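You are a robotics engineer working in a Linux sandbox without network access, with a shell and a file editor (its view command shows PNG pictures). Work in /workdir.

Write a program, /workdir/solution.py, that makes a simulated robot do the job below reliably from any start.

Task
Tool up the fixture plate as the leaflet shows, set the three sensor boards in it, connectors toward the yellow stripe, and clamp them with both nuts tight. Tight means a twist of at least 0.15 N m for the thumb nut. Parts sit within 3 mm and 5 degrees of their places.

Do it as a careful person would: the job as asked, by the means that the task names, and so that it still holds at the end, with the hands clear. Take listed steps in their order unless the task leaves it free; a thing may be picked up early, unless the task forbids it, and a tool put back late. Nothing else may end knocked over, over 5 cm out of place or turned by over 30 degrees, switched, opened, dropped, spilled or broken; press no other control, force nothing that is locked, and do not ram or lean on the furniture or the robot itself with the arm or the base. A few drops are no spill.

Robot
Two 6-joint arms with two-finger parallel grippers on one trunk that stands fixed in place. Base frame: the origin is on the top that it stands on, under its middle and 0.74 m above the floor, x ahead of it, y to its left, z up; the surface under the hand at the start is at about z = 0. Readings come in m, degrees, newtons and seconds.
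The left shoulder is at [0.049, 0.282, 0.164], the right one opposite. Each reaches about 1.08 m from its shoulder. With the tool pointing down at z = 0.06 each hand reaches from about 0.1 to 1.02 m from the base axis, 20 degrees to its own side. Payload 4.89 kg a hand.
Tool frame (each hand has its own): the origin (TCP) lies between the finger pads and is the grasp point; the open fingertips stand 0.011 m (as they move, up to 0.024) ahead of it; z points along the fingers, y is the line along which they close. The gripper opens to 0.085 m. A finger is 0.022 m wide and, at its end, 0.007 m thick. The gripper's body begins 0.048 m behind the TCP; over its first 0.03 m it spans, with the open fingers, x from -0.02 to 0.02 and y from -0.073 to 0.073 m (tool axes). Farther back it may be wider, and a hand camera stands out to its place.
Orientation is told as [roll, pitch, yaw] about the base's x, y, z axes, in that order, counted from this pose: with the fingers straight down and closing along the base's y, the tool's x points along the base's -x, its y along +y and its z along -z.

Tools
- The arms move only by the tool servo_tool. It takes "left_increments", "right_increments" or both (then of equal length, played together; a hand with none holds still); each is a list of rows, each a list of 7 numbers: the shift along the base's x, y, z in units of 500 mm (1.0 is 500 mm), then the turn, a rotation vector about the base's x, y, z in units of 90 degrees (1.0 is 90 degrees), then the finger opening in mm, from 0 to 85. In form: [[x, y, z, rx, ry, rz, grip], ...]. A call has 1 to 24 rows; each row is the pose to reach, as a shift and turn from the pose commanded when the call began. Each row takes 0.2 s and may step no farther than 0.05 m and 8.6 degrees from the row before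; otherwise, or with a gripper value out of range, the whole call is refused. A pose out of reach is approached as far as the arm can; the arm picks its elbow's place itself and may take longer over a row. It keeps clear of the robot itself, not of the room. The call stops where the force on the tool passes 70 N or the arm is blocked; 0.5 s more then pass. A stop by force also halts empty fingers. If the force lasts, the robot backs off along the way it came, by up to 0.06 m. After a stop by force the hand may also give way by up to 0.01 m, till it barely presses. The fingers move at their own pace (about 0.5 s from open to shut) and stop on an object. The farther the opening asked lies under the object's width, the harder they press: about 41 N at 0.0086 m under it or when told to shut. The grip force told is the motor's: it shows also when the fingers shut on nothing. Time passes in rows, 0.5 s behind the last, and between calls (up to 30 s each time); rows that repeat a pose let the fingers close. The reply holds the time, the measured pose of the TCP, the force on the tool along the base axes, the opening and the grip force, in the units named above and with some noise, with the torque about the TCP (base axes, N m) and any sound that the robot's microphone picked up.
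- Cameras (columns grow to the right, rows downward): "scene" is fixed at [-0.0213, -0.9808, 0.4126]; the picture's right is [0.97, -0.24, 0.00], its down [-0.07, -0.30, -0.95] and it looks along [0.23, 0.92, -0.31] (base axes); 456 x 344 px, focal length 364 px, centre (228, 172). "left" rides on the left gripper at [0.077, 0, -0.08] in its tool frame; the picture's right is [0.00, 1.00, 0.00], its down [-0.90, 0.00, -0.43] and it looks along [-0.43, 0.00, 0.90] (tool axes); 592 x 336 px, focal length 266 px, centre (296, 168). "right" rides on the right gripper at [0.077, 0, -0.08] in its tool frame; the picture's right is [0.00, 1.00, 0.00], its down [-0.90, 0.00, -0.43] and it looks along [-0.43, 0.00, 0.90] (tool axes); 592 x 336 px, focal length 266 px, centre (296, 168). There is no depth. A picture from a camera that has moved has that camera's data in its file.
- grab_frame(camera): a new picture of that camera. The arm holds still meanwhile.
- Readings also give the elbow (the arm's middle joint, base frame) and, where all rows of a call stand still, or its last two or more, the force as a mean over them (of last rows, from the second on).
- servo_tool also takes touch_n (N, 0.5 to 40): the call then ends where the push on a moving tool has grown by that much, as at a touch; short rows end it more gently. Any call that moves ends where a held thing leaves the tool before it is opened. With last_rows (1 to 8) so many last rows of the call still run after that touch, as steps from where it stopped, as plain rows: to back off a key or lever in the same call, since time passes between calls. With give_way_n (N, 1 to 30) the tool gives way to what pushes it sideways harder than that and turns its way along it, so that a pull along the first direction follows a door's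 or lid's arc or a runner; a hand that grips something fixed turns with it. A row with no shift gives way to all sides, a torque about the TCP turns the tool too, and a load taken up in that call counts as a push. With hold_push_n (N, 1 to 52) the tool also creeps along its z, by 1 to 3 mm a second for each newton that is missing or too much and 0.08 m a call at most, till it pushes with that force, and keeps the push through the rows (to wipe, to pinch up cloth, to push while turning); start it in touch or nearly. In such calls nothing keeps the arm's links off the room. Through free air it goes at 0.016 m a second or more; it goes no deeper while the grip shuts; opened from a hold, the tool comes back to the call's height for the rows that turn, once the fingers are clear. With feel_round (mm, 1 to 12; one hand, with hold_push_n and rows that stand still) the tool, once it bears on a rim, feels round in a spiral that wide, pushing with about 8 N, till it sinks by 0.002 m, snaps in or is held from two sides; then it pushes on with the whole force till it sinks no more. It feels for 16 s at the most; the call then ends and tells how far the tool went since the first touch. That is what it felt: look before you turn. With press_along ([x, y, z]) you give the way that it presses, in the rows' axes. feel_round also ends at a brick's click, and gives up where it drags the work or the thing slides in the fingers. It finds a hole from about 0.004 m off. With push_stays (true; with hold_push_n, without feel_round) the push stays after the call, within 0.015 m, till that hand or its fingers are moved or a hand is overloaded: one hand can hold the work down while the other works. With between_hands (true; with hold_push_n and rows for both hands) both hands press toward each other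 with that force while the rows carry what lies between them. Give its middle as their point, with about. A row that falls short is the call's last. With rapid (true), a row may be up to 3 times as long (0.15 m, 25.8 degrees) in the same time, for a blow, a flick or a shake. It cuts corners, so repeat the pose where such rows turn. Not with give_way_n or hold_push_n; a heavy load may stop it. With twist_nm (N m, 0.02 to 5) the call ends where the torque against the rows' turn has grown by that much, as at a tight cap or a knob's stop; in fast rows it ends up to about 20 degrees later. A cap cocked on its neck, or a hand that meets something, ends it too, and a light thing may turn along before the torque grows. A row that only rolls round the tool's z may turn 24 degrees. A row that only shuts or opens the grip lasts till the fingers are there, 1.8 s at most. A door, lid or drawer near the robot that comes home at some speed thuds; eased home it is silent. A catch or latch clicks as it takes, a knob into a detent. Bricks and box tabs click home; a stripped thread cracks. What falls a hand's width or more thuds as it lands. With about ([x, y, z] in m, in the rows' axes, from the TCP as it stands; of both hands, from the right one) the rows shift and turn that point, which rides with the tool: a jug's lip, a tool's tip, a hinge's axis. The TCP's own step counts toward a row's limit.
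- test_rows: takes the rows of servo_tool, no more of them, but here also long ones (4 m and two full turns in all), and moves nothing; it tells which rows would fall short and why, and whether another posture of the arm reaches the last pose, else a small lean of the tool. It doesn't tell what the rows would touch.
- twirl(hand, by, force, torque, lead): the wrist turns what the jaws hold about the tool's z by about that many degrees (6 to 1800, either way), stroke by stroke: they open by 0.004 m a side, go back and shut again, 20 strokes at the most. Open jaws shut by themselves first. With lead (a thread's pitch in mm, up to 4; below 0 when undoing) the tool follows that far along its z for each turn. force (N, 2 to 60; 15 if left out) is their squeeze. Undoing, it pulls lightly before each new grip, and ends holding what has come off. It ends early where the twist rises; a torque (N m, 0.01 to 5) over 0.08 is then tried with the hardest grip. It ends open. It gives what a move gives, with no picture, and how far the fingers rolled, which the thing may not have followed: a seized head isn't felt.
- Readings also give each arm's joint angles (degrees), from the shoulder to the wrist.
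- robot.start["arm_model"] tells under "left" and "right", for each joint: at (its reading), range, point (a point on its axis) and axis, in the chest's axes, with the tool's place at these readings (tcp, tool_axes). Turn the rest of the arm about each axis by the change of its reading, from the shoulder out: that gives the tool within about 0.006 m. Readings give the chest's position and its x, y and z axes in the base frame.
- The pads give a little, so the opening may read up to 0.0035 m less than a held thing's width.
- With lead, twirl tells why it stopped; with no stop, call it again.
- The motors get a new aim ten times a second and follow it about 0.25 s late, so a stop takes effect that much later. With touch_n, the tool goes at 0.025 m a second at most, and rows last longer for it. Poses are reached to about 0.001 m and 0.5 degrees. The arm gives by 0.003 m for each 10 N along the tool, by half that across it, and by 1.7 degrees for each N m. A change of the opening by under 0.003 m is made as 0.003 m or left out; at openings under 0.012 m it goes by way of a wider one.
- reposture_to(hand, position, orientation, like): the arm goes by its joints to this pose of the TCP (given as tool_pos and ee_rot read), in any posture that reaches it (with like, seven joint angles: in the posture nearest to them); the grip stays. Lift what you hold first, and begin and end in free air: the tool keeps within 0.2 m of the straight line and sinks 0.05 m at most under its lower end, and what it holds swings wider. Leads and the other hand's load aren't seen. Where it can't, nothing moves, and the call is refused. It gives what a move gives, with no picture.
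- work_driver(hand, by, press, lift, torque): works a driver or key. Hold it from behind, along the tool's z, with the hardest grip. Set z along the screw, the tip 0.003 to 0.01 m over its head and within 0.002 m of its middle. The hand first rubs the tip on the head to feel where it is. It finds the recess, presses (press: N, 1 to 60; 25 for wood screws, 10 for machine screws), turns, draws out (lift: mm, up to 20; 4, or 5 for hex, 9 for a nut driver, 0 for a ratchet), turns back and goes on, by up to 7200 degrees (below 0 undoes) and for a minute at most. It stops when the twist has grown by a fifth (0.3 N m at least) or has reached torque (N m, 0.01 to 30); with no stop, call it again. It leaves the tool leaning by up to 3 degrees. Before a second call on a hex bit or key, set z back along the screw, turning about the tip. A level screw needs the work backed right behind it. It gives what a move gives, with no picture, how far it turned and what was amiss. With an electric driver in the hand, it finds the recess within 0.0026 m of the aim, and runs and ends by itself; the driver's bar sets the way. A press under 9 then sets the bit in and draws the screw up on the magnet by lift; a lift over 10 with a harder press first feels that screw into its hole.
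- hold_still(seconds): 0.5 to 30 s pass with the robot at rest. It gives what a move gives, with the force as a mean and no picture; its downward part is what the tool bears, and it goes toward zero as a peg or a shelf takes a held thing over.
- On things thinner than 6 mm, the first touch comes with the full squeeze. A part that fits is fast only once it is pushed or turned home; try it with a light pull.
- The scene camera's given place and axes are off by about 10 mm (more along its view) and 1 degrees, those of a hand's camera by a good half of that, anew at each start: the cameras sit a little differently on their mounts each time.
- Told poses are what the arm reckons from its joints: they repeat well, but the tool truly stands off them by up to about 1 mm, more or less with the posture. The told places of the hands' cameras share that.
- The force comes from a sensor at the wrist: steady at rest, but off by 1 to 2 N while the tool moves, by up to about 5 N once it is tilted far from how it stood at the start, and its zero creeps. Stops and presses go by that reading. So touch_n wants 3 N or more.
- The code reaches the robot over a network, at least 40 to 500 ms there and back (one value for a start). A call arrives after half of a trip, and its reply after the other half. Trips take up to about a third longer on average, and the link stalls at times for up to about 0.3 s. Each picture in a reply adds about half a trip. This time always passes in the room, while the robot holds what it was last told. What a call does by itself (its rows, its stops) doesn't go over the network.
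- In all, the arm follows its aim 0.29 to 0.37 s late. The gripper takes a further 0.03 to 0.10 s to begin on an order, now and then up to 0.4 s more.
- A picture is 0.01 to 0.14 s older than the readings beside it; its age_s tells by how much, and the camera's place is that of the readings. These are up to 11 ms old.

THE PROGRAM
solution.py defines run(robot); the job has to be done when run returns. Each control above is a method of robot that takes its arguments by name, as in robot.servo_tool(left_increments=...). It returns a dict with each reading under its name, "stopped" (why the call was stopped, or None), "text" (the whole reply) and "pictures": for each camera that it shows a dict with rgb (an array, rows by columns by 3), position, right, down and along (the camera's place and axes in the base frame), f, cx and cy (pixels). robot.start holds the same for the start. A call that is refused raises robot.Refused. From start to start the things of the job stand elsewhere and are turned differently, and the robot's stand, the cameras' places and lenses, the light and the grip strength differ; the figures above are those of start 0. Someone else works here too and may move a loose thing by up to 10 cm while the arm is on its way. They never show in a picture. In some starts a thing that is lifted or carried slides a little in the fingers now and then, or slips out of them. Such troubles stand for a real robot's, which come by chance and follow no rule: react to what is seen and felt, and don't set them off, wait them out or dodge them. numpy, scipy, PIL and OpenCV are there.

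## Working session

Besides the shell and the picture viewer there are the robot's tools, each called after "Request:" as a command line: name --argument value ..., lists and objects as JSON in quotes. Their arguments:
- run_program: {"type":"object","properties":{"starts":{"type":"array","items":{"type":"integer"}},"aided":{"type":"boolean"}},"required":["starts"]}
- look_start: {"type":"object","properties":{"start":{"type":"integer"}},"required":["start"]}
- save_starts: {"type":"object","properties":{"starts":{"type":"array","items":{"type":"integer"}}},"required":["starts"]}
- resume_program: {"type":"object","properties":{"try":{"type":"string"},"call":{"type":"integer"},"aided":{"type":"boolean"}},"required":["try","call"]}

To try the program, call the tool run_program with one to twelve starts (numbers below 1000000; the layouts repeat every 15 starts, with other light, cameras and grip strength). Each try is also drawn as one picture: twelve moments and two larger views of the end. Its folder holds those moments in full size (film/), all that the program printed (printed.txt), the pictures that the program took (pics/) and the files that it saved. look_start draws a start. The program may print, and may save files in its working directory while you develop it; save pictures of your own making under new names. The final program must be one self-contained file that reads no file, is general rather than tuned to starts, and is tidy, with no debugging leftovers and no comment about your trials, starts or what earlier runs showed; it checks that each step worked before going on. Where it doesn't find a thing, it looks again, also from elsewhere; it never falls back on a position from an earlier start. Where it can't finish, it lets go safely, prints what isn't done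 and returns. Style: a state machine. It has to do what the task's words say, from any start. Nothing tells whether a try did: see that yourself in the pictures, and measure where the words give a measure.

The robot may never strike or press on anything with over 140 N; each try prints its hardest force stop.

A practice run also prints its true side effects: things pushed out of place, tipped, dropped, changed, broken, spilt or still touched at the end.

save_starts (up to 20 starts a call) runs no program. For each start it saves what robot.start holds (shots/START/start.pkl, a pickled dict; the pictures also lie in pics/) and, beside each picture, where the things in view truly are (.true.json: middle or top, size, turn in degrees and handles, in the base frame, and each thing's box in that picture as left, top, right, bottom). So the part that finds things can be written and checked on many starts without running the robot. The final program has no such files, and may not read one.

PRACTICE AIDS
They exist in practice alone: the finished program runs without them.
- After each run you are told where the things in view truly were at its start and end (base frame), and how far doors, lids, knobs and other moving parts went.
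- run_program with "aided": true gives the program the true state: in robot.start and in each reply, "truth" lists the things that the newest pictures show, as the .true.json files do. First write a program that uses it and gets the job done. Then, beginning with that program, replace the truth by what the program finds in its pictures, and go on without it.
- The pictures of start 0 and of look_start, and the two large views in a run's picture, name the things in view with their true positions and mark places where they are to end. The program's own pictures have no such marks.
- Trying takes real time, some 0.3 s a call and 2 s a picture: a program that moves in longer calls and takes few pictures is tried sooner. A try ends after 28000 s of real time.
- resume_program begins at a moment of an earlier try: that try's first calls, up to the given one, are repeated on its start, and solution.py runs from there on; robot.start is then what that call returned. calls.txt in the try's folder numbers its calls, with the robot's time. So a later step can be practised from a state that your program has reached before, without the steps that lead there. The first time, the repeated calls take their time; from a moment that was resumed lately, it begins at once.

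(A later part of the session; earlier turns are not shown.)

```bash
cd /workdir && sed -n 1,520p solution.py
```

```text
"""Tools up the fixture plate as the leaflet shows and clamps three sensor boards in it.

Lengths are in metres and angles in degrees unless a name says otherwise. A pose is a
4 x 4 matrix. Parts have their origin in the middle of their underside.
"""
import collections
import functools
import heapq
import itertools
import math

import cv2
import numpy as np
from scipy.spatial.transform import Rotation

MM = 0.001
UP = np.array([0.0, 0.0, 1.0])


# --------------------------------------------------------------------------------------
# Poses
# --------------------------------------------------------------------------------------

def pose(position=(0.0, 0.0, 0.0), rotation=None):
    result = np.eye(4)
    result[:3, 3] = position
    if rotation is not None:
        result[:3, :3] = rotation
    return result


def turn(axis, degrees):
    """A turn about 'x', 'y' or 'z' as a pose."""
    i, j = {"x": (1, 2), "y": (2, 0), "z": (0, 1)}[axis]
    c, s = math.cos(math.radians(degrees)), math.sin(math.radians(degrees))
    result = np.eye(4)
    result[i, i], result[i, j], result[j, i], result[j, j] = c, -s, s, c
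    return result


def flat(x, y, z=0.0, yaw=0.0):
    return pose((x, y, z)) @ turn("z", yaw)


def raised(frame, height):
    return pose((0.0, 0.0, height)) @ frame


def backed(tool, length):
    """A pose of the tool drawn back along its fingers."""
    return tool @ pose((0.0, 0.0, -length))


def inverse(frame):
    return pose(-frame[:3, :3].T @ frame[:3, 3], frame[:3, :3].T)


def apply(frame, points):
    return np.asarray(points) @ frame[:3, :3].T + frame[:3, 3]


def nudged(frame, step):
    """The pose shifted by step[:3] and turned about its origin by step[3:] (radians)."""
    return pose(frame[:3, 3] + step[:3], cv2.Rodrigues(np.asarray(step[3:], float))[0] @ frame[:3, :3])


def difference(frame, start):
    """The step that nudges start onto frame."""
    spin = Rotation.from_matrix(frame[:3, :3] @ start[:3, :3].T).as_rotvec()
    return np.concatenate([frame[:3, 3] - start[:3, 3], spin])


def distance(a, b):
    return float(np.linalg.norm(a[:3, 3] - b[:3, 3]))


def angle_between(a, b):
    return math.degrees(np.linalg.norm(difference(a, b)[3:]))


def yaw_of(frame):
    return math.degrees(math.atan2(frame[1, 0] - frame[0, 1], frame[0, 0] + frame[1, 1]))


def tilt_of(frame):
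    return math.degrees(math.acos(np.clip(frame[2, 2], -1.0, 1.0)))


def unit(vectors):
    vectors = np.asarray(vectors, float)
    return vectors / np.maximum(np.linalg.norm(vectors, axis=-1, keepdims=True), 1e-12)


def some_of(rows, most):
    """At most so many of the rows, evenly spread, with the first and the last."""
    return np.asarray(rows)[np.unique(np.linspace(0, len(rows) - 1, most).round().astype(int))]


def spread(shift, lean, spin=None):
    """Standard deviations of a pose: shift (one or three values), lean and spin (degrees)."""
    angles = np.radians([lean, lean, lean if spin is None else spin])
    return np.concatenate([np.broadcast_to(shift, 3), angles])


DOWN = turn("y", 180.0)


def lean_of(tool):
    """How far a tool is from pointing down."""
    return tilt_of(tool @ DOWN)


def hand_pose(position, yaw=0.0, pitch=0.0, roll=0.0):
    """The tool pointing down; a positive pitch swings its camera up and over it."""
    return pose(position) @ turn("z", yaw) @ turn("y", pitch) @ turn("x", roll) @ DOWN


# --------------------------------------------------------------------------------------
# The arms: joints and bulk
# --------------------------------------------------------------------------------------

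class Kinematics:
    """One arm with its elbow up. The left arm is worked out as the mirror of a right one."""

    def __init__(self, start, side):
        model = start["arm_model"][side]
        self.mirror = np.diag([1.0, -1.0 if side == "left" else 1.0, 1.0, 1.0])
        chest = np.array(start["chest position"])
        points = (np.array(model["point"]) + chest) @ self.mirror[:3, :3]
        axes = np.array(model["axis"]) @ self.mirror[:3, :3]
        tcp = (np.array(model["tcp"]) + chest) @ self.mirror[:3, :3]
        across = axes[1]
        self.base = points[0]
        self.upper = np.linalg.norm(np.cross(points[3] - points[1], across))
        self.fore = np.linalg.norm(np.cross(points[4] - points[3], across))
        self.offset = abs((points[5] - points[0]) @ across)
        self.wrist = abs((points[6] - points[5]) @ axes[5])
        self.hand = abs((tcp - points[5]) @ axes[6])
        self.limits = np.delete(np.array(model["range"]), 2, axis=0)

    def joints(self, tool):
        """The six joint angles for a pose of the tool, or None where it is out of reach."""
        tool = self.mirror @ tool @ self.mirror
        x, z = tool[:3, 0], tool[:3, 2]
        centre = tool[:3, 3] - self.hand * z - self.base
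        radius = math.hypot(centre[0], centre[1])
        if radius < self.offset + 0.012:
            return None
        swing = math.atan2(centre[1], centre[0]) - math.asin(self.offset / radius)
        ahead = np.array([math.cos(swing), math.sin(swing), 0.0])
        across = np.array([-ahead[1], ahead[0], 0.0])
        if abs(z @ across) > 0.95:
            return None
        link = unit(np.cross(z, across))
        out, up = (centre - self.wrist * link) @ ahead, (centre - self.wrist * link)[2]
        bend = (out ** 2 + up ** 2 - self.upper ** 2 - self.fore ** 2) / (2 * self.upper * self.fore)
        if abs(bend) > 0.985:
            return None
        elbow = math.acos(bend)
        lift = math.atan2(out, up) - math.atan2(self.fore * math.sin(elbow), self.upper + self.fore * bend)
        nod = lift + elbow - math.atan2(-link[2], link @ ahead)
        roll = math.atan2(-x @ np.cross(z, link), -x @ link)
        angles = np.degrees([swing, lift, elbow, nod, math.pi / 2 - math.asin(z @ across), roll])
        inside = (angles > self.limits[:, 0] + 2.0) & (angles < self.limits[:, 1] - 2.0)
        return angles if inside.all() else None

    def frames(self, angles):
        """For rows of joint angles: the arm's own directions, its joints' places, the tool poses."""
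        q = np.radians(np.atleast_2d(angles))
        sin, cos = (lambda a: np.sin(a)[:, None]), (lambda a: np.cos(a)[:, None])
        ahead = np.stack([np.cos(q[:, 0]), np.sin(q[:, 0]), 0 * q[:, 0]], axis=1)
        across = np.cross(UP, ahead)
        elbow = self.base + self.upper * (ahead * sin(q[:, 1]) + UP * cos(q[:, 1]))
        wrist = elbow + self.fore * (ahead * sin(q[:, 1] + q[:, 2]) + UP * cos(q[:, 1] + q[:, 2]))
        nod = q[:, 1] + q[:, 2] - q[:, 3]
        link = ahead * cos(nod) - UP * sin(nod)
        z = -np.cross(link, across) * sin(q[:, 4]) + across * cos(q[:, 4])
        x = -link * cos(q[:, 5]) - np.cross(z, link) * sin(q[:, 5])
        centre = wrist + self.offset * across + self.wrist * link
        tools = np.tile(np.eye(4), (len(q), 1, 1))
        tools[:, :3] = np.stack([x, np.cross(z, x), z, centre + self.hand * z], axis=2)
        return across, link, elbow, wrist, centre, self.mirror @ tools @ self.mirror

    def tools(self, angles):
        return self.frames(angles)[-1]

    def balls(self, angles):
        """Balls that fill the links: centres (rows, balls, 3), radii, and each ball's link.

        Links: 0 foot, 1 shoulder, 2 upper arm, 3 forearm, 4 wrist, 5 flange, 6 gripper, 7 camera.
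        """
        across, link, elbow, wrist, centre, tools = self.frames(angles)
        base = np.broadcast_to(self.base, across.shape)
        x, y, z, tcp = np.moveaxis(self.mirror[:3, :3] @ tools[:, :3], 2, 0)
        side = self.offset * across
        rods = [(0, base - 0.10 * UP, base + 0.02 * UP, 0.060, 5),
                (1, base + 0.038 * across, base + 0.158 * across, 0.060, 5),
                (2, base + 0.138 * across, elbow + 0.138 * across, 0.050, 14),
                (3, elbow + 0.027 * across, elbow + 0.147 * across, 0.056, 4),
                (3, elbow + 0.007 * across, wrist + 0.007 * across, 0.040, 14),
                (4, wrist - 0.013 * across, wrist + side, 0.041, 6),
                (4, wrist + side - 0.01 * link, centre, 0.041, 5),
                (5, centre - 0.02 * z, centre + 0.10 * z, 0.041, 6),
                (6, tcp - 0.12 * z, tcp - 0.08 * z, 0.045, 2),
                (6, tcp - 0.06 * z - 0.045 * y, tcp - 0.06 * z + 0.045 * y, 0.028, 2),
                (6, tcp - 0.01 * z - 0.045 * y, tcp - 0.01 * z + 0.045 * y, 0.018, 2),
                (7, tcp - 0.095 * z + 0.07 * x, tcp, 0.030, 1)]
        centres = [a + (b - a) * t for _, a, b, _, n in rods for t in np.linspace(0, 1, n)]
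        radii = np.array([rod[3] for rod in rods for _ in range(rod[4])])
        links = np.array([rod[0] for rod in rods for _ in range(rod[4])])
        return np.stack(centres, axis=1) @ self.mirror[:3, :3], radii, links


# --------------------------------------------------------------------------------------
# Shapes of the plate, the parts and the hand
# --------------------------------------------------------------------------------------

PLATE_TOP = 0.042
PLATE_HALF = (0.089, 0.151)
SLOTS = (-0.082, 0.0, 0.082)
STUDS = (-0.137, 0.137)
STUD_HEIGHT = 0.041
DOWEL_HEIGHT = 0.010
DOWEL_ROW = 0.0515
LEDGE = 0.014
PEG = 0.010
BOARD_THICKNESS = 0.0016

# Colour mixes that rise on crossing an edge outward.
BRIGHTER = (0.30, 0.59, 0.11)
DARKER = (-0.30, -0.59, -0.11)
OFF_RED = (-0.8, 0.4, 0.4)
OFF_YELLOW = (-0.4, -0.4, 0.8)
OFF_GREY = (-1.0, 0.0, 1.0)
ANY = (0.0, 0.0, 0.0)


class Shape:
    """Solid boxes and upright cylinders, and the edges on them that a camera can measure.

    An edge point has a tangent, an outward direction, a colour cue and a role: a STEP is
    measured wherever it shows, a RIDGE is a thin bright line, an OUTLINE is measured only
    where the shape does not lie behind it.
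    """

    STEP, RIDGE, OUTLINE = 0, 1, 2

    def __init__(self):
        self.boxes, self.cylinders, self.sides, self.holes = [], [], [], []
        self.edges = np.zeros((0, 14))

    @staticmethod
    def corners(low, high, count=2):
        """A box's corners, with count points along each of its level edges."""
        return np.array(list(itertools.product(*map(np.linspace, low, high, (count, count, 2)))))

    def _add(self, points, tangents, outward, cue, role, weight):
        columns = [np.broadcast_to(c, (len(points), 3)) for c in (points, tangents, outward, cue)]
        extra = np.broadcast_to([role, weight], (len(points), 2))
        self.edges = np.vstack([self.edges, np.hstack(columns + [extra])])

    def line(self, a, b, outward, cue, role=STEP, pitch=0.003, weight=1.0):
        a, b = np.array(a, float), np.array(b, float)
        length = np.linalg.norm(b - a)
        count = max(1, round(length / pitch) - 1)
        points = a + (b - a) * ((np.arange(count) + 1) / (count + 1))[:, None]
        self._add(points, (b - a) / length, unit(outward), cue, role, weight)

    def rectangle(self, x0, x1, y0, y1, z, cue, role=STEP, pitch=0.003, weight=1.0):
        corners = [(x0, y0, z), (x1, y0, z), (x1, y1, z), (x0, y1, z)]
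        for k, outward in enumerate([(0, -1, 0), (1, 0, 0), (0, 1, 0), (-1, 0, 0)]):
            self.line(corners[k], corners[(k + 1) % 4], outward, cue, role, pitch, weight)

    def circle(self, centre, radius, cue, role=STEP, count=12, weight=1.0, lean=0.0):
        angles = (np.arange(count) + 0.5) * 2 * math.pi / count
        radial = np.stack([np.cos(angles), np.sin(angles), 0 * angles], axis=1)
        self._add(np.array(centre) + radius * radial, np.cross(UP, radial), unit(radial + lean * UP), cue, role, weight)

    def box(self, x0, x1, y0, y1, z0, z1, cue=None, pitch=0.003):
        low, high = np.array([x0, y0, z0]), np.array([x1, y1, z1])
        self.boxes.append((low, high))
        if cue is None:
            return
        for along in range(3):
            others = [axis for axis in range(3) if axis != along]
            for ends in itertools.product((0, 1), repeat=2):
                a, b, outward = low.copy(), high.copy(), np.zeros(3)
                for axis, end in zip(others, ends):
                    a[axis] = b[axis] = (low, high)[end][axis]
                    outward[axis] = 2 * end - 1
                self.line(a, b, outward, cue, self.OUTLINE, pitch)

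    def cylinder(self, x, y, radius, z0, z1, cue=None, chamfer=0.0):
        z0, z1 = z0 + chamfer, z1 - chamfer
        self.cylinders.append((np.array([x, y]), radius, z0, z1))
        if cue is not None:
            self.circle((x, y, z0), radius, cue, self.OUTLINE, 24, lean=-1.0)
            self.circle((x, y, z1), radius, cue, self.OUTLINE, 24, lean=1.0)
            self.sides.append((np.array([x, y]), radius, z0, z1, cue))

    def hole(self, x, y, radius, z0, z1, weight=1.0):
        self.holes.append((x, y, radius, z0, z1))
        self.circle((x, y, z1), radius, BRIGHTER, weight=weight)

    def sketch(self):
        """The same solids with every crease as an edge, to be found in any stance on any background."""
        result = Shape()
        for low, high in self.boxes:
            result.box(*np.column_stack([low, high]).ravel(), ANY, max(0.0025, (high - low).max() / 50))
        for centre, radius, z0, z1 in self.cylinders:
            result.cylinder(*centre, radius, z0, z1, ANY)
        edges = result.edges[np.unique(result.edges[:, :3].round(5), axis=0, return_index=True)[1]]
        around = edges[:, 6:9], np.cross(edges[:, 3:6], edges[:, 6:9])
        quarters = sum(self.contains(edges[:, :3] + sign * 0.4 * MM * way).astype(int)
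                       for way in around for sign in (-1, 1))
        result.edges = edges[quarters % 2 == 1]
        result.edges[:, 12] = self.STEP
        for x, y, radius, *ends in self.holes:
            for z in ends:
                result.circle((x, y, z), radius, BRIGHTER)
        return result

    def hides(self, eye, points):
        """Which points the shape hides from the eye; all in the shape's own axes."""
        rays = points - eye
        rays = np.where(np.abs(rays) < 1e-9, 1e-9, rays)
        hidden = np.zeros(len(points), bool)
        for low, high in self.boxes:
            a, b = (low - eye) / rays, (high - eye) / rays
            enter, leave = np.minimum(a, b).max(axis=1), np.maximum(a, b).min(axis=1)
            hidden |= (enter < leave) & (enter < 1.0) & (leave > 0.0)
        for centre, radius, z0, z1 in self.cylinders:
            start, square = eye[:2] - centre, (rays[:, :2] ** 2).sum(axis=1)
            middle = -(rays[:, :2] @ start) / square
            rest = middle ** 2 - (start @ start - radius ** 2) / square
            half = np.sqrt(np.maximum(rest, 0.0))
            a, b = (z0 - eye[2]) / rays[:, 2], (z1 - eye[2]) / rays[:, 2]
            enter, leave = np.maximum(middle - half, np.minimum(a, b)), np.minimum(middle + half, np.maximum(a, b))
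            hidden |= (rest > 0) & (enter < leave) & (enter < 1.0) & (leave > 0.0)
        return hidden

    def edges_from(self, eye):
        """The edge points in sight from the eye, and their outward directions across the sight line."""
        extra = Shape()
        for centre, radius, z0, z1, cue in self.sides:
            toward = eye[:2] - centre
            if np.linalg.norm(toward) > 2.5 * radius:
                for sign in (-1, 1):
                    angle = math.atan2(toward[1], toward[0]) + sign * math.acos(radius / np.linalg.norm(toward))
                    radial = np.array([math.cos(angle), math.sin(angle), 0.0])
                    foot = np.append(centre, 0.0) + radius * radial
                    extra.line(foot + z0 * UP, foot + z1 * UP, radial, cue, self.OUTLINE, 0.002)
        edges = np.vstack([self.edges, extra.edges])
        points, sight = edges[:, :3], unit(edges[:, :3] - eye)
        outward = np.cross(edges[:, 3:6], sight)
        steep = np.linalg.norm(outward, axis=1) > 0.3
        outward = unit(outward) * np.sign((outward * edges[:, 6:9]).sum(axis=1))[:, None]
        outline = edges[:, 12] == self.OUTLINE
        probe = np.where(outline[:, None], points + 0.5 * MM * outward + 0.2 * sight, points - 0.5 * MM * sight)
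        keep = steep & ~self.hides(eye, probe)
        return edges[keep], outward[keep]

    def contains(self, points, margin=0.0):
        inside = np.zeros(len(points), bool)
        for low, high in self.boxes:
            inside |= ((points > low - margin) & (points < high + margin)).all(axis=1)
        for centre, radius, z0, z1 in self.cylinders:
            inside |= ((np.linalg.norm(points[:, :2] - centre, axis=1) < radius + margin)
                       & (points[:, 2] > z0 - margin) & (points[:, 2] < z1 + margin))
        return inside

    def middle(self):
        return (self.skin(0.002).min(axis=0) + self.skin(0.002).max(axis=0)) / 2

    def radius(self):
        return np.linalg.norm(self.skin(0.002) - self.middle, axis=1).max()

    @functools.lru_cache(maxsize=256)
    def skin(self, pitch):
        """Points spread over the shape's surface, its corners included."""
        def steps(a, b):
            return np.linspace(a, b, max(2, math.ceil((b - a) / pitch) + 1))

        groups = []
        for low, high in self.boxes:
            grid = np.stack(np.meshgrid(*map(steps, low, high)), axis=-1).reshape(-1, 3)
            groups.append(grid[((grid == low) | (grid == high)).any(axis=1)])
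        for centre, radius, z0, z1 in self.cylinders:
            ends = [(r, z) for r in steps(0.0, radius)[:-1] for z in (z0, z1)]
            for r, z in ends + [(radius, z) for z in steps(z0, z1)]:
                angles = np.linspace(0, 2 * math.pi, max(1, math.ceil(2 * math.pi * r / min(pitch, radius / 2))), False)
                groups.append(np.column_stack([centre[0] + r * np.cos(angles),
                                               centre[1] + r * np.sin(angles), z + 0 * angles]))
        points = np.vstack(groups)
        return points[~self.contains(points, -1e-4)]


def plate_shape():
    """The plate, with its origin in the middle of its top and x toward the yellow stripe."""
    shape, (hx, hy) = Shape(), PLATE_HALF
    shape.box(-hx, hx, -hy, hy, -PLATE_TOP, 0.0)
    shape.rectangle(-hx, hx, -hy, hy, 0.0, DARKER, pitch=0.006)
    shape.line((0.0696, -0.108, 0), (0.0696, 0.108, 0), (-1, 0, 0), OFF_YELLOW, pitch=0.006)
    for sign in (-1, 1):
        shape.line((0.0696, sign * 0.108, 0), (0.087, sign * 0.108, 0), (0, sign, 0), OFF_YELLOW)
    for y in SLOTS:
        shape.circle((0, y, 0), 0.0039, BRIGHTER)
        for x, dy in itertools.product((-DOWEL_ROW, DOWEL_ROW), (-0.018, 0.018)):
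            shape.cylinder(x, y + dy, 0.003, 0.0, DOWEL_HEIGHT)
    for y in STUDS:
        shape.cylinder(0.0, y, 0.003, 0.0, STUD_HEIGHT)
    return shape


def pin_shape(cue):
    shape = Shape()
    shape.cylinder(0, 0, 0.0036, 0.0, PEG + MM)
    shape.cylinder(0, 0, 0.007, PEG, PEG + LEDGE, cue, 0.8 * MM)
    return shape


def block_shape():
    """The stop block, with its ledge toward +x."""
    shape = Shape()
    shape.box(-0.013, 0.013, -0.030, 0.030, 0.0, LEDGE, OFF_RED)
    shape.box(-0.013, 0.0045, -0.030, 0.030, 0.0, 0.021, OFF_RED)
    for y0, y1 in ((-0.030, -0.0275), (0.0275, 0.030)):
        shape.box(-0.013, 0.013, y0, y1, 0.0, 0.021, OFF_RED)
    shape.edges = shape.edges[np.unique(shape.edges[:, :3].round(5), axis=0, return_index=True)[1]]
    for y in (-0.018, 0.018):
        shape.hole(-0.004, y, 0.0032, 0.0, 0.021, weight=2.0)
    return shape


def sleeve_shape():
    shape = Shape()
    shape.cylinder(0, 0, 0.009, 0.0, 0.019, OFF_YELLOW, 0.5 * MM)
    shape.hole(0, 0, 0.0035, 0.0, 0.019)
    return shape


def nut_shape():
    shape = Shape()
    shape.cylinder(0, 0, 0.0073, 0.0, 0.0093)
    shape.cylinder(0, 0, 0.0126, 0.0093, 0.020, ANY)
    shape.hole(0, 0, 0.0033, 0.0, 0.020, weight=2.0)
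    return shape


def bar_shape(cue):
    """The hold-down bar, along y, on its three pads."""
    shape = Shape()
    shape.box(-0.011, 0.011, -0.151, 0.151, 0.003, 0.015, cue, pitch=0.005)
    for y in SLOTS:
        shape.box(-0.009, 0.009, y - 0.012, y + 0.012, 0.0, 0.003)
    for y in STUDS:
        shape.hole(0, y, 0.0035, 0.003, 0.015)
    return shape


def board_shape():
    """The sensor board, with its connector toward +x."""
    shape, top = Shape(), BOARD_THICKNESS
    shape.box(-0.040, 0.040, -0.025, 0.025, 0.0, top)
    shape.box(0.0195, 0.0305, -0.016, 0.016, top, 0.0126)
    shape.cylinder(-0.022, -0.011, 0.004, top, 0.0096)
    shape.rectangle(-0.0395, 0.0395, -0.0245, 0.0245, top, BRIGHTER, Shape.RIDGE)
    shape.rectangle(0.0215, 0.0285, -0.014, 0.014, 0.0126, BRIGHTER)
    shape.rectangle(0.0195, 0.0305, -0.016, 0.016, 0.0126, DARKER)
    shape.circle((-0.022, -0.011, 0.0096), 0.004, DARKER)
    return shape


def fingertip(gap):
    """How far the fingertips stand ahead of the TCP at an opening."""
    return math.sqrt(0.05715 ** 2 - (gap / 2 - 0.005) ** 2) - 0.0325


def finger_shape(millimetres):
    """Both fingers and their links at an opening, in the tool's axes."""
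    shape, half, tip = Shape(), millimetres * MM / 2, fingertip(millimetres * MM)
    for width, y0, y1, z0, z1 in ((0.011, 0.0, 0.0075, tip - 0.038, tip),
                                  (0.008, 0.005, 0.014, tip - 0.038, tip - 0.018),
                                  (0.0135, 0.004, 0.022, tip - 0.045, tip - 0.032),
                                  (0.0135, 0.004, 0.031, -0.050, tip - 0.040),
                                  (0.0195, 0.001, 0.014, -0.050, tip - 0.038)):
        shape.box(-width, width, half + y0, half + y1, z0, z1)
        shape.box(-width, width, -half - y1, -half - y0, z0, z1)
    reach = 0.058 + 0.015 * millimetres / 85
    shape.box(-0.020, 0.020, -reach, reach, -0.085, -0.048)
    return shape


def palm_shape():
    """The gripper's housing and the camera on its bracket, in the tool's axes."""
    shape = Shape()
    shape.cylinder(0, 0, 0.042, -0.150, -0.078)
    shape.box(0.030, 0.095, -0.024, 0.024, -0.125, -0.072)
    return shape


PALM = palm_shape()
PLATE = plate_shape()
PLATE_SKETCH = PLATE.sketch()
SHAPES = {"pin": pin_shape(OFF_GREY), "block": block_shape(), "board": board_shape(),
          "sleeve": sleeve_shape(), "bar": bar_shape(OFF_GREY), "nut": nut_shape()}
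SHAPES_OVER_PLATE = {**SHAPES, "pin": pin_shape(ANY), "bar": bar_shape(ANY)}
SKETCHES = {kind: shape.sketch() for kind, shape in SHAPES.items()}


# --------------------------------------------------------------------------------------
# Pictures, and fitting shapes to them
# --------------------------------------------------------------------------------------

class View:
    """A hand camera's picture with the pose and the opening that the hand had."""
```

```bash
cd /workdir && sed -n 1960,2290p solution.py
```

```text
    def pose_near(self, point):
        """The pose of the part near a point, or None. Poses at rest are preferred."""
        found = self.sightings(around(point, 0.022), 5, 0.0)
        ranked = [(0.8, sighting) for sighting in found] + [(1.0, self.resting(sighting.frame)) for sighting in found]
        if not found or max(sighting.agreement for sighting in found) < (0.29 if self.kind in ("pin", "nut") else 0.5):
            return None
        _, best = max(ranked, key=lambda pair: pair[0] * pair[1].evidence * abs(pair[1].agreement) ** 0.5)
        return plain_twin(self.kind, best.frame)

    def still_at(self, frame):
        """Whether the views show the part within a few millimetres of a pose, as far as they show that place."""
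        shifts = np.array(list(itertools.product(range(-2, 3), range(-2, 3), [0]))) * MM
        total, count = sum(self.matched(view, frame, 1.0, shifts, self.others) for view in self.views)
        return bool((total >= self.CHANCE * count).any())


# --------------------------------------------------------------------------------------
# Measuring one part from near by
# --------------------------------------------------------------------------------------

CONVINCING = 0.55


def measure_loose(world, part, views):
    """The pose of an upright board, or of another part upright on the table, at about its known place, or None.

    A single view is not trusted to tell where along its length the bar lies.
    """
    others, best = world.things(part), None
    if part.upward != UPRIGHT or (part.kind != "board" and (part.frame[2, 3] > 0.003 or tilt_of(part.frame) > 3.0)):
        return None
    if part.kind == "board":
        start = slide(views, part.shape, part.frame, 0.006, others)[1]
        best = settle("board", [start, part.frame], views, freedom("board", 0.004), others)
        if abs(best.frame[2, 3]) > 0.003 or tilt_of(best.frame) > 3.0:
            return best.frame if best.support > 0.8 * CONVINCING else None
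    lying = part.frame if best is None else levelled(best.frame, 0.0)
    if part.kind == "bar" and len(views) > 1:
        lying = Locator(world, "bar", views, (part,)).lengthwise(lying)
    spins = (0,) if part.kind in ROUND or best is not None else (-1, 0, 1) if part.kind == "bar" else (-4, 0, 4)
    start = max((slide(views, part.shape, lying @ turn("z", spin), 0.006, others) for spin in spins),
                key=lambda found: found[0])[1]
    deviation = spread((0.004, 0.004, 0.1 * MM), 0.05, 0.05 if part.kind in ROUND else 6.0)
    best = Fit(part.shape, start, views, deviation, (4, 3, 2, 1.5), others)
    if best.support < CONVINCING * (0.8 if part.kind == "board" else 1.0):
        return None
    if part.kind == "bar" and len(views) == 1:
        return best.frame @ pose((0.0, (inverse(best.frame) @ part.frame)[1, 3], 0.0))
    return best.frame


def plate_offset(world, view, others):
    """How far the plate shows from its known pose in a view: the arm's error in that posture."""
    deviation = spread((0.7 * MM, 0.7 * MM, 0.15 * MM), 0.04, 0.15)
    fit = Fit(PLATE, view.arm.plate, [view], deviation, (4, 3, 2), others[1:])
    return levelled(fit.frame, PLATE_TOP) @ inverse(world.plate)


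def pinch(gap):
    """The middle of where the pads press on a part, in the tool's axes."""
    return pose((0.0, 0.0, fingertip(gap) - 0.0055))


def swing(gap, degrees):
    """A held part's turn about the line between the pads, in the tool's axes."""
    return pinch(gap) @ turn("y", degrees) @ inverse(pinch(gap))


def measure_held(part, held, view, height_known=False):
    """A part's pose in the tool's axes.

    One picture cannot tell a shift along the tool's x from a slide along its z. A small offset
    is taken as the former; a large one as the latter, unless a touch has told the height.
    """
    def fit(x, z, pitch, changes):
        deviation = np.append(np.array([x, 0.1, z]) * MM, np.radians([0.1, pitch, 0.3]))
        return max((Fit(SHAPES_OVER_PLATE[part.kind], view.tool @ change @ held, [view], deviation, (5, 3, 2, 1.5),
                        expected=view.tool @ held, pivot=view.tool @ pinch(view.gap)) for change in changes),
                   key=lambda found: found.support)

    steps, pitch = np.arange(-0.006, 0.0091, 0.003), 0.7 if part.kind in ROUND else 4.0
    swings = [swing(view.gap, degrees) for degrees in range(-16, 17, 4) if degrees and part.kind not in ROUND]
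    if height_known:
        best = fit(3.0, 0.3, pitch, [pose((step, 0, 0)) for step in steps[:-1]] + swings)
    else:
        best, slid = fit(0.8, 0.4, 0.5, [pose()]), fit(0.5, 5.0, pitch, [pose((0, 0, step)) for step in steps] + swings)
        if slid.support > best.support + 0.1 or abs((inverse(view.tool) @ slid.frame - held)[2, 3]) > 0.002:
            best = slid
    return inverse(view.tool) @ best.frame if best.support > 0.4 else held


def sits(world, part, place, view):
    """Whether a view shows the part in that place on the plate."""
    shape, others = SHAPES_OVER_PLATE[part.kind], world.things(part)
    place = plate_offset(world, view, others + [(shape, place)]) @ place
    lean, spin = (0.5, 0.05) if part.kind in ROUND else (2.0, 2.0)
    deviation = spread((0.7 * MM, 0.7 * MM, 0.005), lean, spin)
    fits = [Fit(shape, place, [view], np.minimum(deviation, spread(0.7 * MM, 2.0)), (4, 3, 2, 1.5), others)]
    fits += [Fit(shape, raised(place, height), [view], deviation, (4, 3, 2, 1.5), others, place)
             for height in (0.0, 0.004, 0.008)]
    best = max((fit for fit in fits if fit is fits[0] or fit.frame[2, 3] > place[2, 3] - 0.003),
               key=lambda fit: fit.support)
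    off = difference(best.frame, place)
    return (best.support > 0.4 and np.hypot(*off[:2]) < 0.0025
            and off[2] < 0.0028 and angle_between(best.frame, place) < 3.5)


# --------------------------------------------------------------------------------------
# The job
# --------------------------------------------------------------------------------------

# Where the camera goes to survey the table: x, y toward the arm's own side, z, yaw and pitch.
SURVEY = ((0.20, 0.80, 0.48, 60, 25), (0.52, 0.58, 0.50, 0, 25), (0.61, 0.33, 0.45, 0, 22), (0.71, 0.08, 0.50, 130, 10),
          (0.50, 0.00, 0.50, 0, 25), (0.50, 0.28, 0.48, 0, 25), (0.28, 0.00, 0.46, 0, 25), (0.22, -0.10, 0.44, 0, 40),
          (0.28, 0.28, 0.48, 0, 25), (0.33, 0.60, 0.48, 0, 25))
# From where it views the plate to find its own place on the hand: reach, yaw and pitch.
CALIBRATION = ((0.30, 0, 20), (0.24, 0, -5), (0.26, -80, 0), (0.26, -150, 15), (0.26, -80, 25), (0.26, 70, 10),
               (0.33, -40, 10), (0.33, 30, 25))
TALLEST_LOOSE_PART = 0.025
MOST_SETBACKS, MOST_SEARCHES, MOST_LEADS, MOST_INSERTIONS = 16, 7, 3, 4
NUT_PITCH_MM, NUT_STROKE = 1.0, 112.0
# Twists of a nut in N m: where running it down ends, the least that counts as tight, and the most that it is given.
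SNUG, TIGHT, FIRM = 0.12, 0.16, 0.35


class Job:
    """The state machine: each state is a method that returns the next state, or None at the end."""

    def __init__(self, robot):
        self.robot = robot
        self.arms = [Arm(robot, "left"), Arm(robot, "right")]
        self.arms[0].other, self.arms[1].other = self.arms[1], self.arms[0]
        self.world, self.views = None, []
        self.part, self.pick, self.goal, self.held = None, None, None, None
        self.refused, self.setbacks, self.audited = [], 0, True
        self.lost, self.searches, self.leads, self.dead_ends = [], 0, [], []

    def run(self):
        state = self.survey
        while state is not None:
            try:
                state = state()
            except (self.robot.Refused, np.linalg.LinAlgError) as error:
                self.setback(f"{state.__name__} failed: {error}")
                state = self.report if state == self.finish else self.recover

    # ---- helpers -----------------------------------------------------------------------

    def setback(self, reason):
        self.setbacks += 1
        print(reason)

    def relief(self, *without):
        if self.world is None:
            return Relief(np.full(GRID_SIZE, Terrain.TALLEST, np.float32))
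        return self.world.relief(*without, lowest=TALLEST_LOOSE_PART)

    def rest(self, arm):
        return distance(arm.aim, arm.rest) < 0.01 or travel(arm, arm.rest, self.relief())

    def go(self, arm, goal, opening=WIDE):
        """Takes an empty hand to a pose, with the other arm out of its way."""
        if room_for(arm, [goal], self.relief(), other_at_rest=True)[0] < LEAST_ROOM or not self.rest(arm.other):
            return False
        self.arm, arm.opening = arm, opening
        return travel(arm, goal, self.relief())

    def tour(self, shift):
        views = []
        for arm in self.arms:
            for x, y, z, yaw, pitch in SURVEY:
                if self.go(arm, arm.viewing((x - shift, (y + shift) * arm.sign, z), 0.0, yaw * arm.sign, pitch)):
                    views.append(arm.look())
        return views

    def look_around(self, point, reach, count, yaw=0.0, pitch=5.0):
        """Views of a point from several sides; where there are too few, also from farther off and aslant."""
        views, ways = [], ((0.0, pitch), (0.1, pitch), (0.08, -20.0), (0.12, 55.0))
        sides = (0, 180, 90, -90, 45, -135, -45, 135)
        for (back, lean), arm, side in itertools.product(ways, (self.arm, self.arm.other), sides):
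            wanted = min(count, 3) if back else count
            if len(views) < wanted and self.go(arm, arm.viewing(point, reach + back, yaw + side, lean)):
                views.append(arm.look())
        return views

    def confirmed(self, part, view):
        """Whether that view, or else a closer one from another side, shows the part in its seat."""
        return (sits(self.world, part, part.frame, view)
                or any(sits(self.world, part, part.frame, closer)
                       for closer in self.look_around(part.middle, 0.17, 2, 90.0)))

    def holding(self):
        return self.held is not None and self.arm.spans(self.pick.grip.width)

    def take_hold(self, pick):
        """Shuts a hand on the part; returns whether it has it. The part can swing a little in the fingers."""
        arm, skin = pick.arm, pick.part.shape.skin(0.008)
        arm.grip(0.0)
        if not arm.spans(pick.grip.width):
            return False
        self.arm, self.pick, self.held = arm, pick, inverse(pick.grip.tool)
        arm.load = np.vstack([apply(swing(arm.gap, degrees) @ self.held, skin) for degrees in (-5, 5)])
        return True

    def lower(self, target, force, stride=0.0025, beyond=0.0):
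        """Moves the hand down to a pose, or that far beyond it, but no farther than until it presses on something.

        Returns how far above the pose it ends. An early stop is tried again, as it may be a false one.
        """
        for _ in range(2):
            self.arm.move(raised(target, -beyond), stride, touch_n=force)
            if self.arm.tool[2, 3] - target[2, 3] < 0.002:
                break
        return self.arm.tool[2, 3] - target[2, 3]

    def is_in(self, target):
        """Whether the held part has gone into its seat, where the hand would be at target; a nut, onto its thread."""
        if not self.holding():
            return False
        if self.part.kind == "nut":
            return self.thread_takes()
        height = self.arm.tool[2, 3] - target[2, 3]
        return (-0.004 < height < 0.002
                or (height < self.goal.seat.entry and sits(self.world, self.part, self.goal.frame, self.arm.look())))

    def thread_takes(self):
        """Turns the nut a little way onto its stud; returns whether it then holds against a light pull."""
        arm = self.arm
        arm.move(raised(arm.aim, 0.006), 0.003)
        arm.move(raised(arm.aim, -0.012), 0.002, touch_n=6.0)
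        start, height, turned = arm.aim, arm.tool[2, 3], arm.aim @ turn("z", NUT_STROKE)
        arm.follow([raised(start, -0.15 * MM * k) @ turn("z", NUT_STROKE * k / 8) for k in range(1, 9)])
        arm.follow([raised(turned, 0.0035)] * 4)
        taken = self.holding() and arm.tool[2, 3] < height + 0.0015
        arm.move(turned if taken else raised(start, 0.002))
        return taken

    def tighten(self, seated):
        """Screws the nut in the fingers down till the hand is at seated; returns whether it is tight there."""
        arm = self.arm
        for _ in range(8):
            arm.note(self.robot.twirl(hand=arm.side, by=1800, force=25, torque=SNUG, lead=NUT_PITCH_MM))
            height = arm.tool[2, 3] - seated[2, 3]
            if height < (0.004 if arm.stopped else -0.002) and self.holds_twist(seated):
                return True
        return False

    def holds_twist(self, seated):
        """Turns the nut on in small steps with the hardest grip; returns whether it is felt to be tight.

        Weak fingers slip over the corners of its head, and pass on their greatest twist at each flat.
        """
        arm, opening = self.arm, self.arm.gap
        arm.opening = opening
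        arm.follow(sweep(arm, arm.aim, seated) or [])
        slack, twists = arm.twist, [0.0, 0.0]
        arm.grip(0.0)
        for step in straight(arm.aim, arm.aim @ turn("z", NUT_STROKE), MM, twist=3.0):
            if twists[-1] < FIRM and arm.follow([step]):
                twists.append(arm.twist - slack)
        arm.grip(opening)
        return twists[-1] >= FIRM or max(map(min, twists, twists[1:])) >= TIGHT

    def let_go(self, opening):
        self.held = None
        self.arm.withdraw(opening, HOVER)

    def lose(self, part):
        """Takes a part off the list of known things, to be searched for."""
        if part.seat is not None:
            part.seat.part, part.seat.tight, part.seat = None, False, None
        self.world.parts.remove(part)
        self.lost.append(part)
        return self.choose

    def book(self, part, seat):
        """Notes that a part is in a seat."""
        part.seat, seat.part = seat, part
        print(f"A {part.kind} is in its seat.")

    def dead_ends_near(self, point):
        return sum(np.linalg.norm(point - end) < 0.02 for end in self.dead_ends)

    def missing(self):
        counts = collections.Counter(seat.kind for seat in self.world.open_seats())
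        return counts - collections.Counter(part.kind for part in self.world.loose())

    # ---- states: getting to know the table -----------------------------------------------

    def survey(self):
        self.views += self.tour(0.04 * self.setbacks)
        plate = find_plate(self.views)
        if plate is None:
            self.setback("The fixture plate was not seen.")
            return self.survey if self.setbacks < 3 else self.finish
        self.world = World(plate, self.arms)
        self.world.learn(self.views)
        return self.calibrate

    def calibrate(self):
        for arm in (self.arm, self.arm.other):
            if arm.plate is None:
                goals = [arm.viewing(self.world.plate[:3, 3], reach + 0.03 * self.setbacks, yaw * arm.sign, pitch)
                         for reach, yaw, pitch in CALIBRATION]
                views = list(itertools.islice((arm.look() for goal in goals if self.go(arm, goal)), 6))
                arm.plate = calibrate(arm, views, self.world.plate)
                self.views += views
        if all(arm.plate is not None for arm in self.arms):
            return self.take_stock
        self.setback("A camera's place on its hand could not be measured.")
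        return self.calibrate if self.setbacks < 3 else self.finish

    def take_stock(self):
        first, second = (arm.plate for arm in self.arms)
        self.world = world = World(levelled(nudged(first, difference(second, first) / 2), PLATE_TOP), self.arms)
        world.first_views, self.setbacks = self.views, 0
        for view in self.views:
            view.forget()
        world.learn(self.views)
        for kind, frame in find_parts(self.views, self.missing(), world.plate, [], world.table()):
            if self.missing()[kind]:
                world.parts.append(Part(kind, frame))
        world.learn()
        return self.choose

    def inspect(self):
        """Measures a part, and the room around it, from several sides."""
        part = self.part
        count, pitch = (2, 25.0) if part.kind == "bar" else (3, 0.0)
        views = self.look_around(part.middle, 0.24, count, yaw_of(part.frame), pitch)
```

```bash
cd /workdir && sed -n 2290,2600p solution.py
```

```text
        views = self.look_around(part.middle, 0.24, count, yaw_of(part.frame), pitch)
        frame = measure_loose(self.world, part, views) if views else part.frame
        if frame is None:
            self.setback(f"A {part.kind} is not where it was.")
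            return self.lose(part)
        part.frame, part.inspected = frame, True
        self.world.learn(views)
        return self.choose

    def search(self):
        """Looks for a missing part: in turn where it was last seen, all over the table, and closely about the plate."""
        world, kind = self.world, self.lost[0].kind if self.lost else self.world.open_seats()[0].kind
        rounds, stage = divmod(self.searches if self.lost else 3 * self.searches + 1, 3)
        if self.searches >= MOST_SEARCHES:
            print(f"A {kind} was not found.")
            return self.finish
        self.searches += 1
        if stage == 0:
            area = around(self.lost[0].middle, 0.24)
            views = self.look_around(self.lost[0].middle, 0.38 if kind == "bar" else 0.30, 4, 40.0 * rounds, 15.0)
        elif stage == 1:
            area, views = world.whole_table(), self.tour(0.02 * (rounds % 3))
        else:
            area = footprint([(PLATE, world.plate)], 0.08)
            views = [view for y in (-0.09, 0.09)
                     for view in self.look_around(apply(world.plate, (0, y, 0)), 0.24, 4, 40.0 * rounds, 35.0)]
        locator = Locator(world, kind, views)
        leads = [(found.evidence + locator.bonus(found.frame), Part(kind, found.frame))
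                 for found in locator.sightings(area, 8)]
        if stage == 1:
            leads += [(locator.refined(frame, spread(MM, 1.0)).evidence + locator.BARE, Part(kind, frame))
                      for _, frame in find_parts(views, {kind: 1}, world.plate, world.things()[1:], world.table())]
        leads.sort(key=lambda lead: -lead[0] / (1 + 2 * self.dead_ends_near(lead[1].middle)))
        self.leads = [part for _, part in leads[:MOST_LEADS + stage % 2]]
        return self.choose

    def examine(self):
        """Looks closely at a place where the missing part may lie, to learn whether and how it does."""
        world, part = self.world, self.leads.pop(0)
        reach, yaw = 0.30 if part.kind == "bar" else 0.20, 40.0 * len(self.dead_ends)
        views = (self.look_around(part.middle, reach, 3, yaw, 28.0)
                 + self.look_around(part.middle, reach, 2, yaw + 90.0, 0.0))
        located = Locator(world, part.kind, views).pose_near(part.middle) if views else None
        part.frame = part.frame if located is None else located
        seat = None if located is None else world.seat_at(part.kind, located)
        measured = measure_loose(world, part, views) if views and seat is None else None
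        if located is None and (measured is None or world.knows(part.kind, measured)):
            self.dead_ends.append(part.middle)
            return self.choose
        part.frame, part.inspected = located if measured is None else measured, True
        world.parts.append(part)
        world.learn(views)
        if seat is not None:
            self.book(part, seat)
        self.lost, self.searches, self.leads, self.dead_ends = self.lost[1:], 0, [], []
        return self.choose

    # ---- states: moving a part -----------------------------------------------------------

    def choose(self):
        """Finds what is lost, clears strays off the plate, checks the work so far, or takes the leaflet's next step."""
        world = self.world
        strays = [part for part in world.loose() if part.on_plate]
        if self.setbacks > MOST_SETBACKS:
            return self.finish
        if self.leads:
            return self.examine
        if self.lost:
            return self.search
        if not strays and not self.audited:
            return self.audit
        if not world.open_seats():
            return self.retighten
        parts = strays or world.loose(world.open_seats()[0].kind)
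        return self.plan(parts) if parts else self.search

    def plan(self, parts):
        """Settles which of the parts to move, how and where to; returns the state that begins it."""
        world, arms = self.world, (self.arm, self.arm.other)
        unseen = [part for part in parts if not part.inspected]
        in_the_way = [] if unseen else world.neighbours(parts)
        for method, movable in ((Planner.to_seat, parts), (Planner.aside, parts), (Planner.aside, in_the_way)):
            plans = [plan for part in movable if (plan := method(Planner(world, part, self.refused), arms))]
            if plans:
                _, self.pick, self.goal = min(plans, key=lambda plan: plan[0])
                self.arm, self.part = self.pick.arm, self.pick.part
                doubtful = self.part.kind == "bar" or (self.part.kind == "board" and self.part.frame[2, 3] > 0.005)
                return self.inspect if doubtful and not self.part.inspected else self.approach
        if unseen:
            self.part = unseen[0]
            return self.inspect
        self.setback(f"No way was found to take the next {parts[0].kind}.")
        again, self.refused = world.venture(parts) or bool(self.refused), []
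        return self.choose if again else self.finish

    def approach(self):
        pick, part = self.pick, self.part
        tool = pick.frame @ pick.grip.tool
        if not self.go(pick.arm, backed(tool, HOVER), pick.opening):
            self.refused.append((pick.arm, tool))
            self.setback(f"The {pick.arm.side} hand did not get to a {part.kind}.")
            return self.choose
        views = [self.arm.look()]
        frame = measure_loose(self.world, part, views)
        if frame is None and part.inspected and Locator(self.world, part.kind, views, (part,)).still_at(part.frame):
            return self.grasp
        if frame is None:
            self.setback(f"A {part.kind} does not show under the hand.")
            return self.lose(part)
        shift, part.frame = frame @ inverse(part.frame), frame
        self.pick = pick._replace(frame=shift @ pick.frame)
        moved, turned = distance(shift @ tool, tool), angle_between(shift @ tool, tool)
        if part.kind == "bar" and (moved > 0.002 or turned > 1.0):
            self.setback("The bar has been moved.")
            return self.inspect
        return self.grasp if moved < 0.004 and turned < 5.0 else self.choose

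    def grasp(self):
        arm, pick, part = self.arm, self.pick, self.part
        tool = pick.frame @ pick.grip.tool
        arm.move(backed(tool, 0.6 * HOVER), 0.01)
        if self.lower(tool, 7.0, 0.004) < 0.003 and self.take_hold(pick):
            return self.lift
        self.setback(f"A {part.kind} was not gripped.")
        self.refused.append((arm, tool))
        self.let_go(pick.opening)
        self.leads = [part]
        return self.lose(part)

    def lift(self):
        """Frees the part and lifts it. Where the arm cannot go straight up, it goes back the way it came."""
        arm = self.arm
        if self.pick.way_out.any():
            arm.move(pose(self.pick.way_out + MM * UP) @ arm.aim, 0.004)
        lifted = pose(0.015 * self.part.up) @ arm.aim
        if not arm.reaches(straight(arm.aim, raised(lifted, 0.03), 0.008)):
            lifted = backed(raised(arm.aim, 0.003), HOVER)
        arm.move(lifted, 0.008)
        return self.carry if self.holding() else self.dropped

    def carry(self):
        arm, pick, part, start = self.arm, self.pick, self.part, self.arm.aim
        planner = Planner(self.world, part, self.refused)
        aside = functools.partial(planner.places_aside, upward=Part(part.kind, self.goal.frame).upward)
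        goals_for, then = ((planner.seats, self.insert) if self.goal.seat else
                           (planner.meetings, self.hand_over) if self.goal.partner else (aside, self.set_down))
        for self.goal in itertools.chain([self.goal], itertools.islice(goals_for(arm, pick.grip, start), 6)):
            tool = self.goal.frame @ pick.grip.tool
            hover = raised(tool, 0.012 + 0.1 * part.shape.radius + (self.goal.seat.entry if self.goal.seat else 0.0))
            if self.holding() and travel(arm, hover, self.relief(part)) and self.holding():
                return then
            if not self.holding():
                return self.dropped
            self.refused.append((arm, tool))
        self.setback(f"No way was found to carry a {part.kind}.")
        return self.put_aside

    def insert(self):
        """Aims by sight and lowers the part; where it stands up on a rim, feels round for the way in."""
        arm, part, seat, on_rim = self.arm, self.part, self.goal.seat, False
        force = 5.0 if part.kind == "board" else 8.0
        for _ in range(MOST_INSERTIONS):
            view = arm.look()
            self.held = measure_held(part, self.held, view, height_known=on_rim)
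            others = self.world.things(part) + [(part.shape, view.tool @ self.held)]
            target = plate_offset(self.world, view, others) @ self.goal.frame @ inverse(self.held)
            arm.move(raised(target, seat.entry + 0.005), 0.005)
            self.lower(raised(target, seat.entry) if part.kind == "nut" else target, force, beyond=0.007)
            done = self.is_in(target)
            if self.holding() and not done:
                arm.follow([arm.aim] * 2, hold_push_n=9.0, feel_round=4.0)
                done = self.is_in(target)
            if not self.holding():
                return self.dropped
            if done:
                return self.screw_down if part.kind == "nut" else self.release
            height = arm.tool[2, 3] - target[2, 3]
            print(f"A {part.kind} stopped {height / MM:.1f} mm above its seat.")
            on_rim = height > seat.entry - 0.003 and part.kind != "nut"
            arm.move(raised(arm.aim, 0.014 + max(0.0, seat.entry - height)), 0.004)
            self.held = pose((0.0, 0.0, on_rim * (height - seat.entry))) @ self.held
        self.setback(f"A {part.kind} did not go into its seat.")
        return self.put_aside

    def screw_down(self):
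        self.goal.seat.tight = self.tighten(self.goal.frame @ self.pick.grip.tool)
        return self.release

    def release(self):
        self.let_go(self.goal.opening)
        return self.verify

    def verify(self):
        part, seat = self.part, self.goal.seat
        part.frame = self.goal.frame
        if not (seat.tight or self.confirmed(part, self.arm.look())):
            self.setback(f"A {part.kind} is not in its seat.")
            return self.lose(part)
        self.book(part, seat)
        self.setbacks, self.refused, self.audited = 0, [], bool(self.world.open_seats(part.kind))
        return self.choose

    def audit(self):
        """Checks that every seated part that can be seen is still in its seat."""
        world, self.audited = self.world, True
        for view in self.look_around(world.plate[:3, 3], 0.23, 1, yaw_of(world.plate), 20.0):
            for part in [seat.part for seat in reversed(world.seats) if seat.part is not None]:
                in_sight = view.shows(apply(part.frame, part.shape.skin(0.005)), world.things(part)[1:]).mean() > 0.45
                if in_sight and not self.confirmed(part, view):
                    self.setback(f"A {part.kind} has left its seat.")
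                    self.lose(part)
        return self.choose

    def hand_over(self):
        """Passes the held part to the other hand, with a grip that lets that one set it down upright."""
        giver, taker, grip, frame = self.arm, self.arm.other, self.goal.partner, self.arm.aim @ self.held
        openings = {giver: self.pick.grip.width + 2 * PLAY, taker: grip.width + 2 * PLAY}
        taker.opening = openings[taker]
        met = travel(taker, backed(frame @ grip.tool, STAND_OFF), self.relief(self.part))
        if met and taker.move(backed(frame @ grip.tool, 0.025), 0.012):
            taker.move(frame @ grip.tool, 0.004, touch_n=7.0)
        giver.grip(0.0)
        pick = Pick(taker, self.part, frame, grip, taker.opening, None, 0.0)
        if not (met and self.holding() and self.take_hold(pick)):
            self.setback(f"A {self.part.kind} was not handed over.")
        if met:
            self.arm.other.withdraw(openings[self.arm.other], STAND_OFF)
        self.rest(self.arm.other)
        return self.put_aside

    def put_aside(self):
        """Takes the held part to the bare table, upright if the grip allows it."""
        arm, part, grip = self.arm, self.part, self.pick.grip
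        planner = Planner(self.world, part, self.refused)
        stances = [upward for upward in STANCES[part.kind]
                   if lean_of(stance(part.kind, upward) @ grip.tool) < MOST_LEAN]
        goals = (goal for upward in stances
                 for goal in itertools.islice(planner.places_aside(arm, grip, arm.tool, upward), 10))
        for self.goal in goals:
            if not self.holding():
                break
            if travel(arm, raised(self.goal.frame @ grip.tool, 0.012 + 0.1 * part.shape.radius), self.relief(part)):
                return self.set_down
        if not self.holding():
            return self.dropped
        below = raised(arm.tool @ self.held, -apply(arm.tool, arm.load)[:, 2].min())
        self.goal = Goal(below, None, self.pick.opening, 0.0)
        return self.set_down

    def set_down(self):
        """Puts the held part on the table, to be looked at afresh."""
        self.setback(f"A {self.part.kind} is set down to be taken again.")
        self.lower(self.goal.frame @ self.pick.grip.tool, 4.0, 0.002, 0.004)
        self.let_go(self.goal.opening)
        self.part.frame, self.leads = self.goal.frame, [self.part]
        return self.lose(self.part)

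    def dropped(self):
        self.setback(f"A {self.part.kind} slipped out of the fingers.")
        self.part.frame = levelled(self.arm.tool @ self.held, 0.01)
        self.let_go(self.pick.opening)
        self.audited = not any(seat.part for seat in self.world.seats)
        return self.lose(self.part)

    def recover(self):
        """Begins afresh after a call that failed."""
        if self.world is None or not self.world.first_views or self.setbacks > 2 * MOST_SETBACKS:
            return self.finish
        return self.choose if self.held is None else self.put_aside

    # ---- states: the end -----------------------------------------------------------------

    def retighten(self):
        """The second nut may have drawn the bar away from the first, so both are tried again."""
        grip = seating_grips("nut")[0]
        for seat in self.world.seats[-2:]:
            part, planner = seat.part, Planner(self.world, seat.part, self.refused)
            ways = ((arm, goal) for arm in (self.arm, self.arm.other)
                    for goal in itertools.islice(planner.seats(arm, grip, arm.aim), 3))
            for arm, goal in ways:
                tool = raised(goal.frame, part.frame[2, 3] - goal.frame[2, 3]) @ grip.tool
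                if self.go(arm, raised(tool, HOVER), goal.opening):
                    seat.tight = self.lower(tool, 7.0, 0.004) < 0.003 and self.tighten(goal.frame @ grip.tool)
                    self.let_go(goal.opening)
                    break
            if not seat.tight:
                self.setback("A nut is not tight.")
                self.leads = [part]
                return self.lose(part)
        return self.finish

    def finish(self):
        """Puts down what may still be held, and takes both hands clear."""
        if self.held is not None:
            self.lower(raised(self.arm.aim, -self.arm.aim[2, 3]), 4.0, 0.004)
            self.let_go(self.pick.opening)
        for arm in (self.arm, self.arm.other):
            self.rest(arm)
        return self.report

    def report(self):
        seats = leaflet_steps() if self.world is None else self.world.seats
        undone = collections.Counter(f"{seat.kind} not set" if seat.part is None else "nut not tight"
                                     for seat in seats if seat.part is None or (seat.kind == "nut" and not seat.tight))
        listed = ", ".join(f"{count} x {what}" for what, count in undone.items())
        print(f"Not done: {listed}." if undone else "The job is done.")


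def run(robot):
    Job(robot).run()
```

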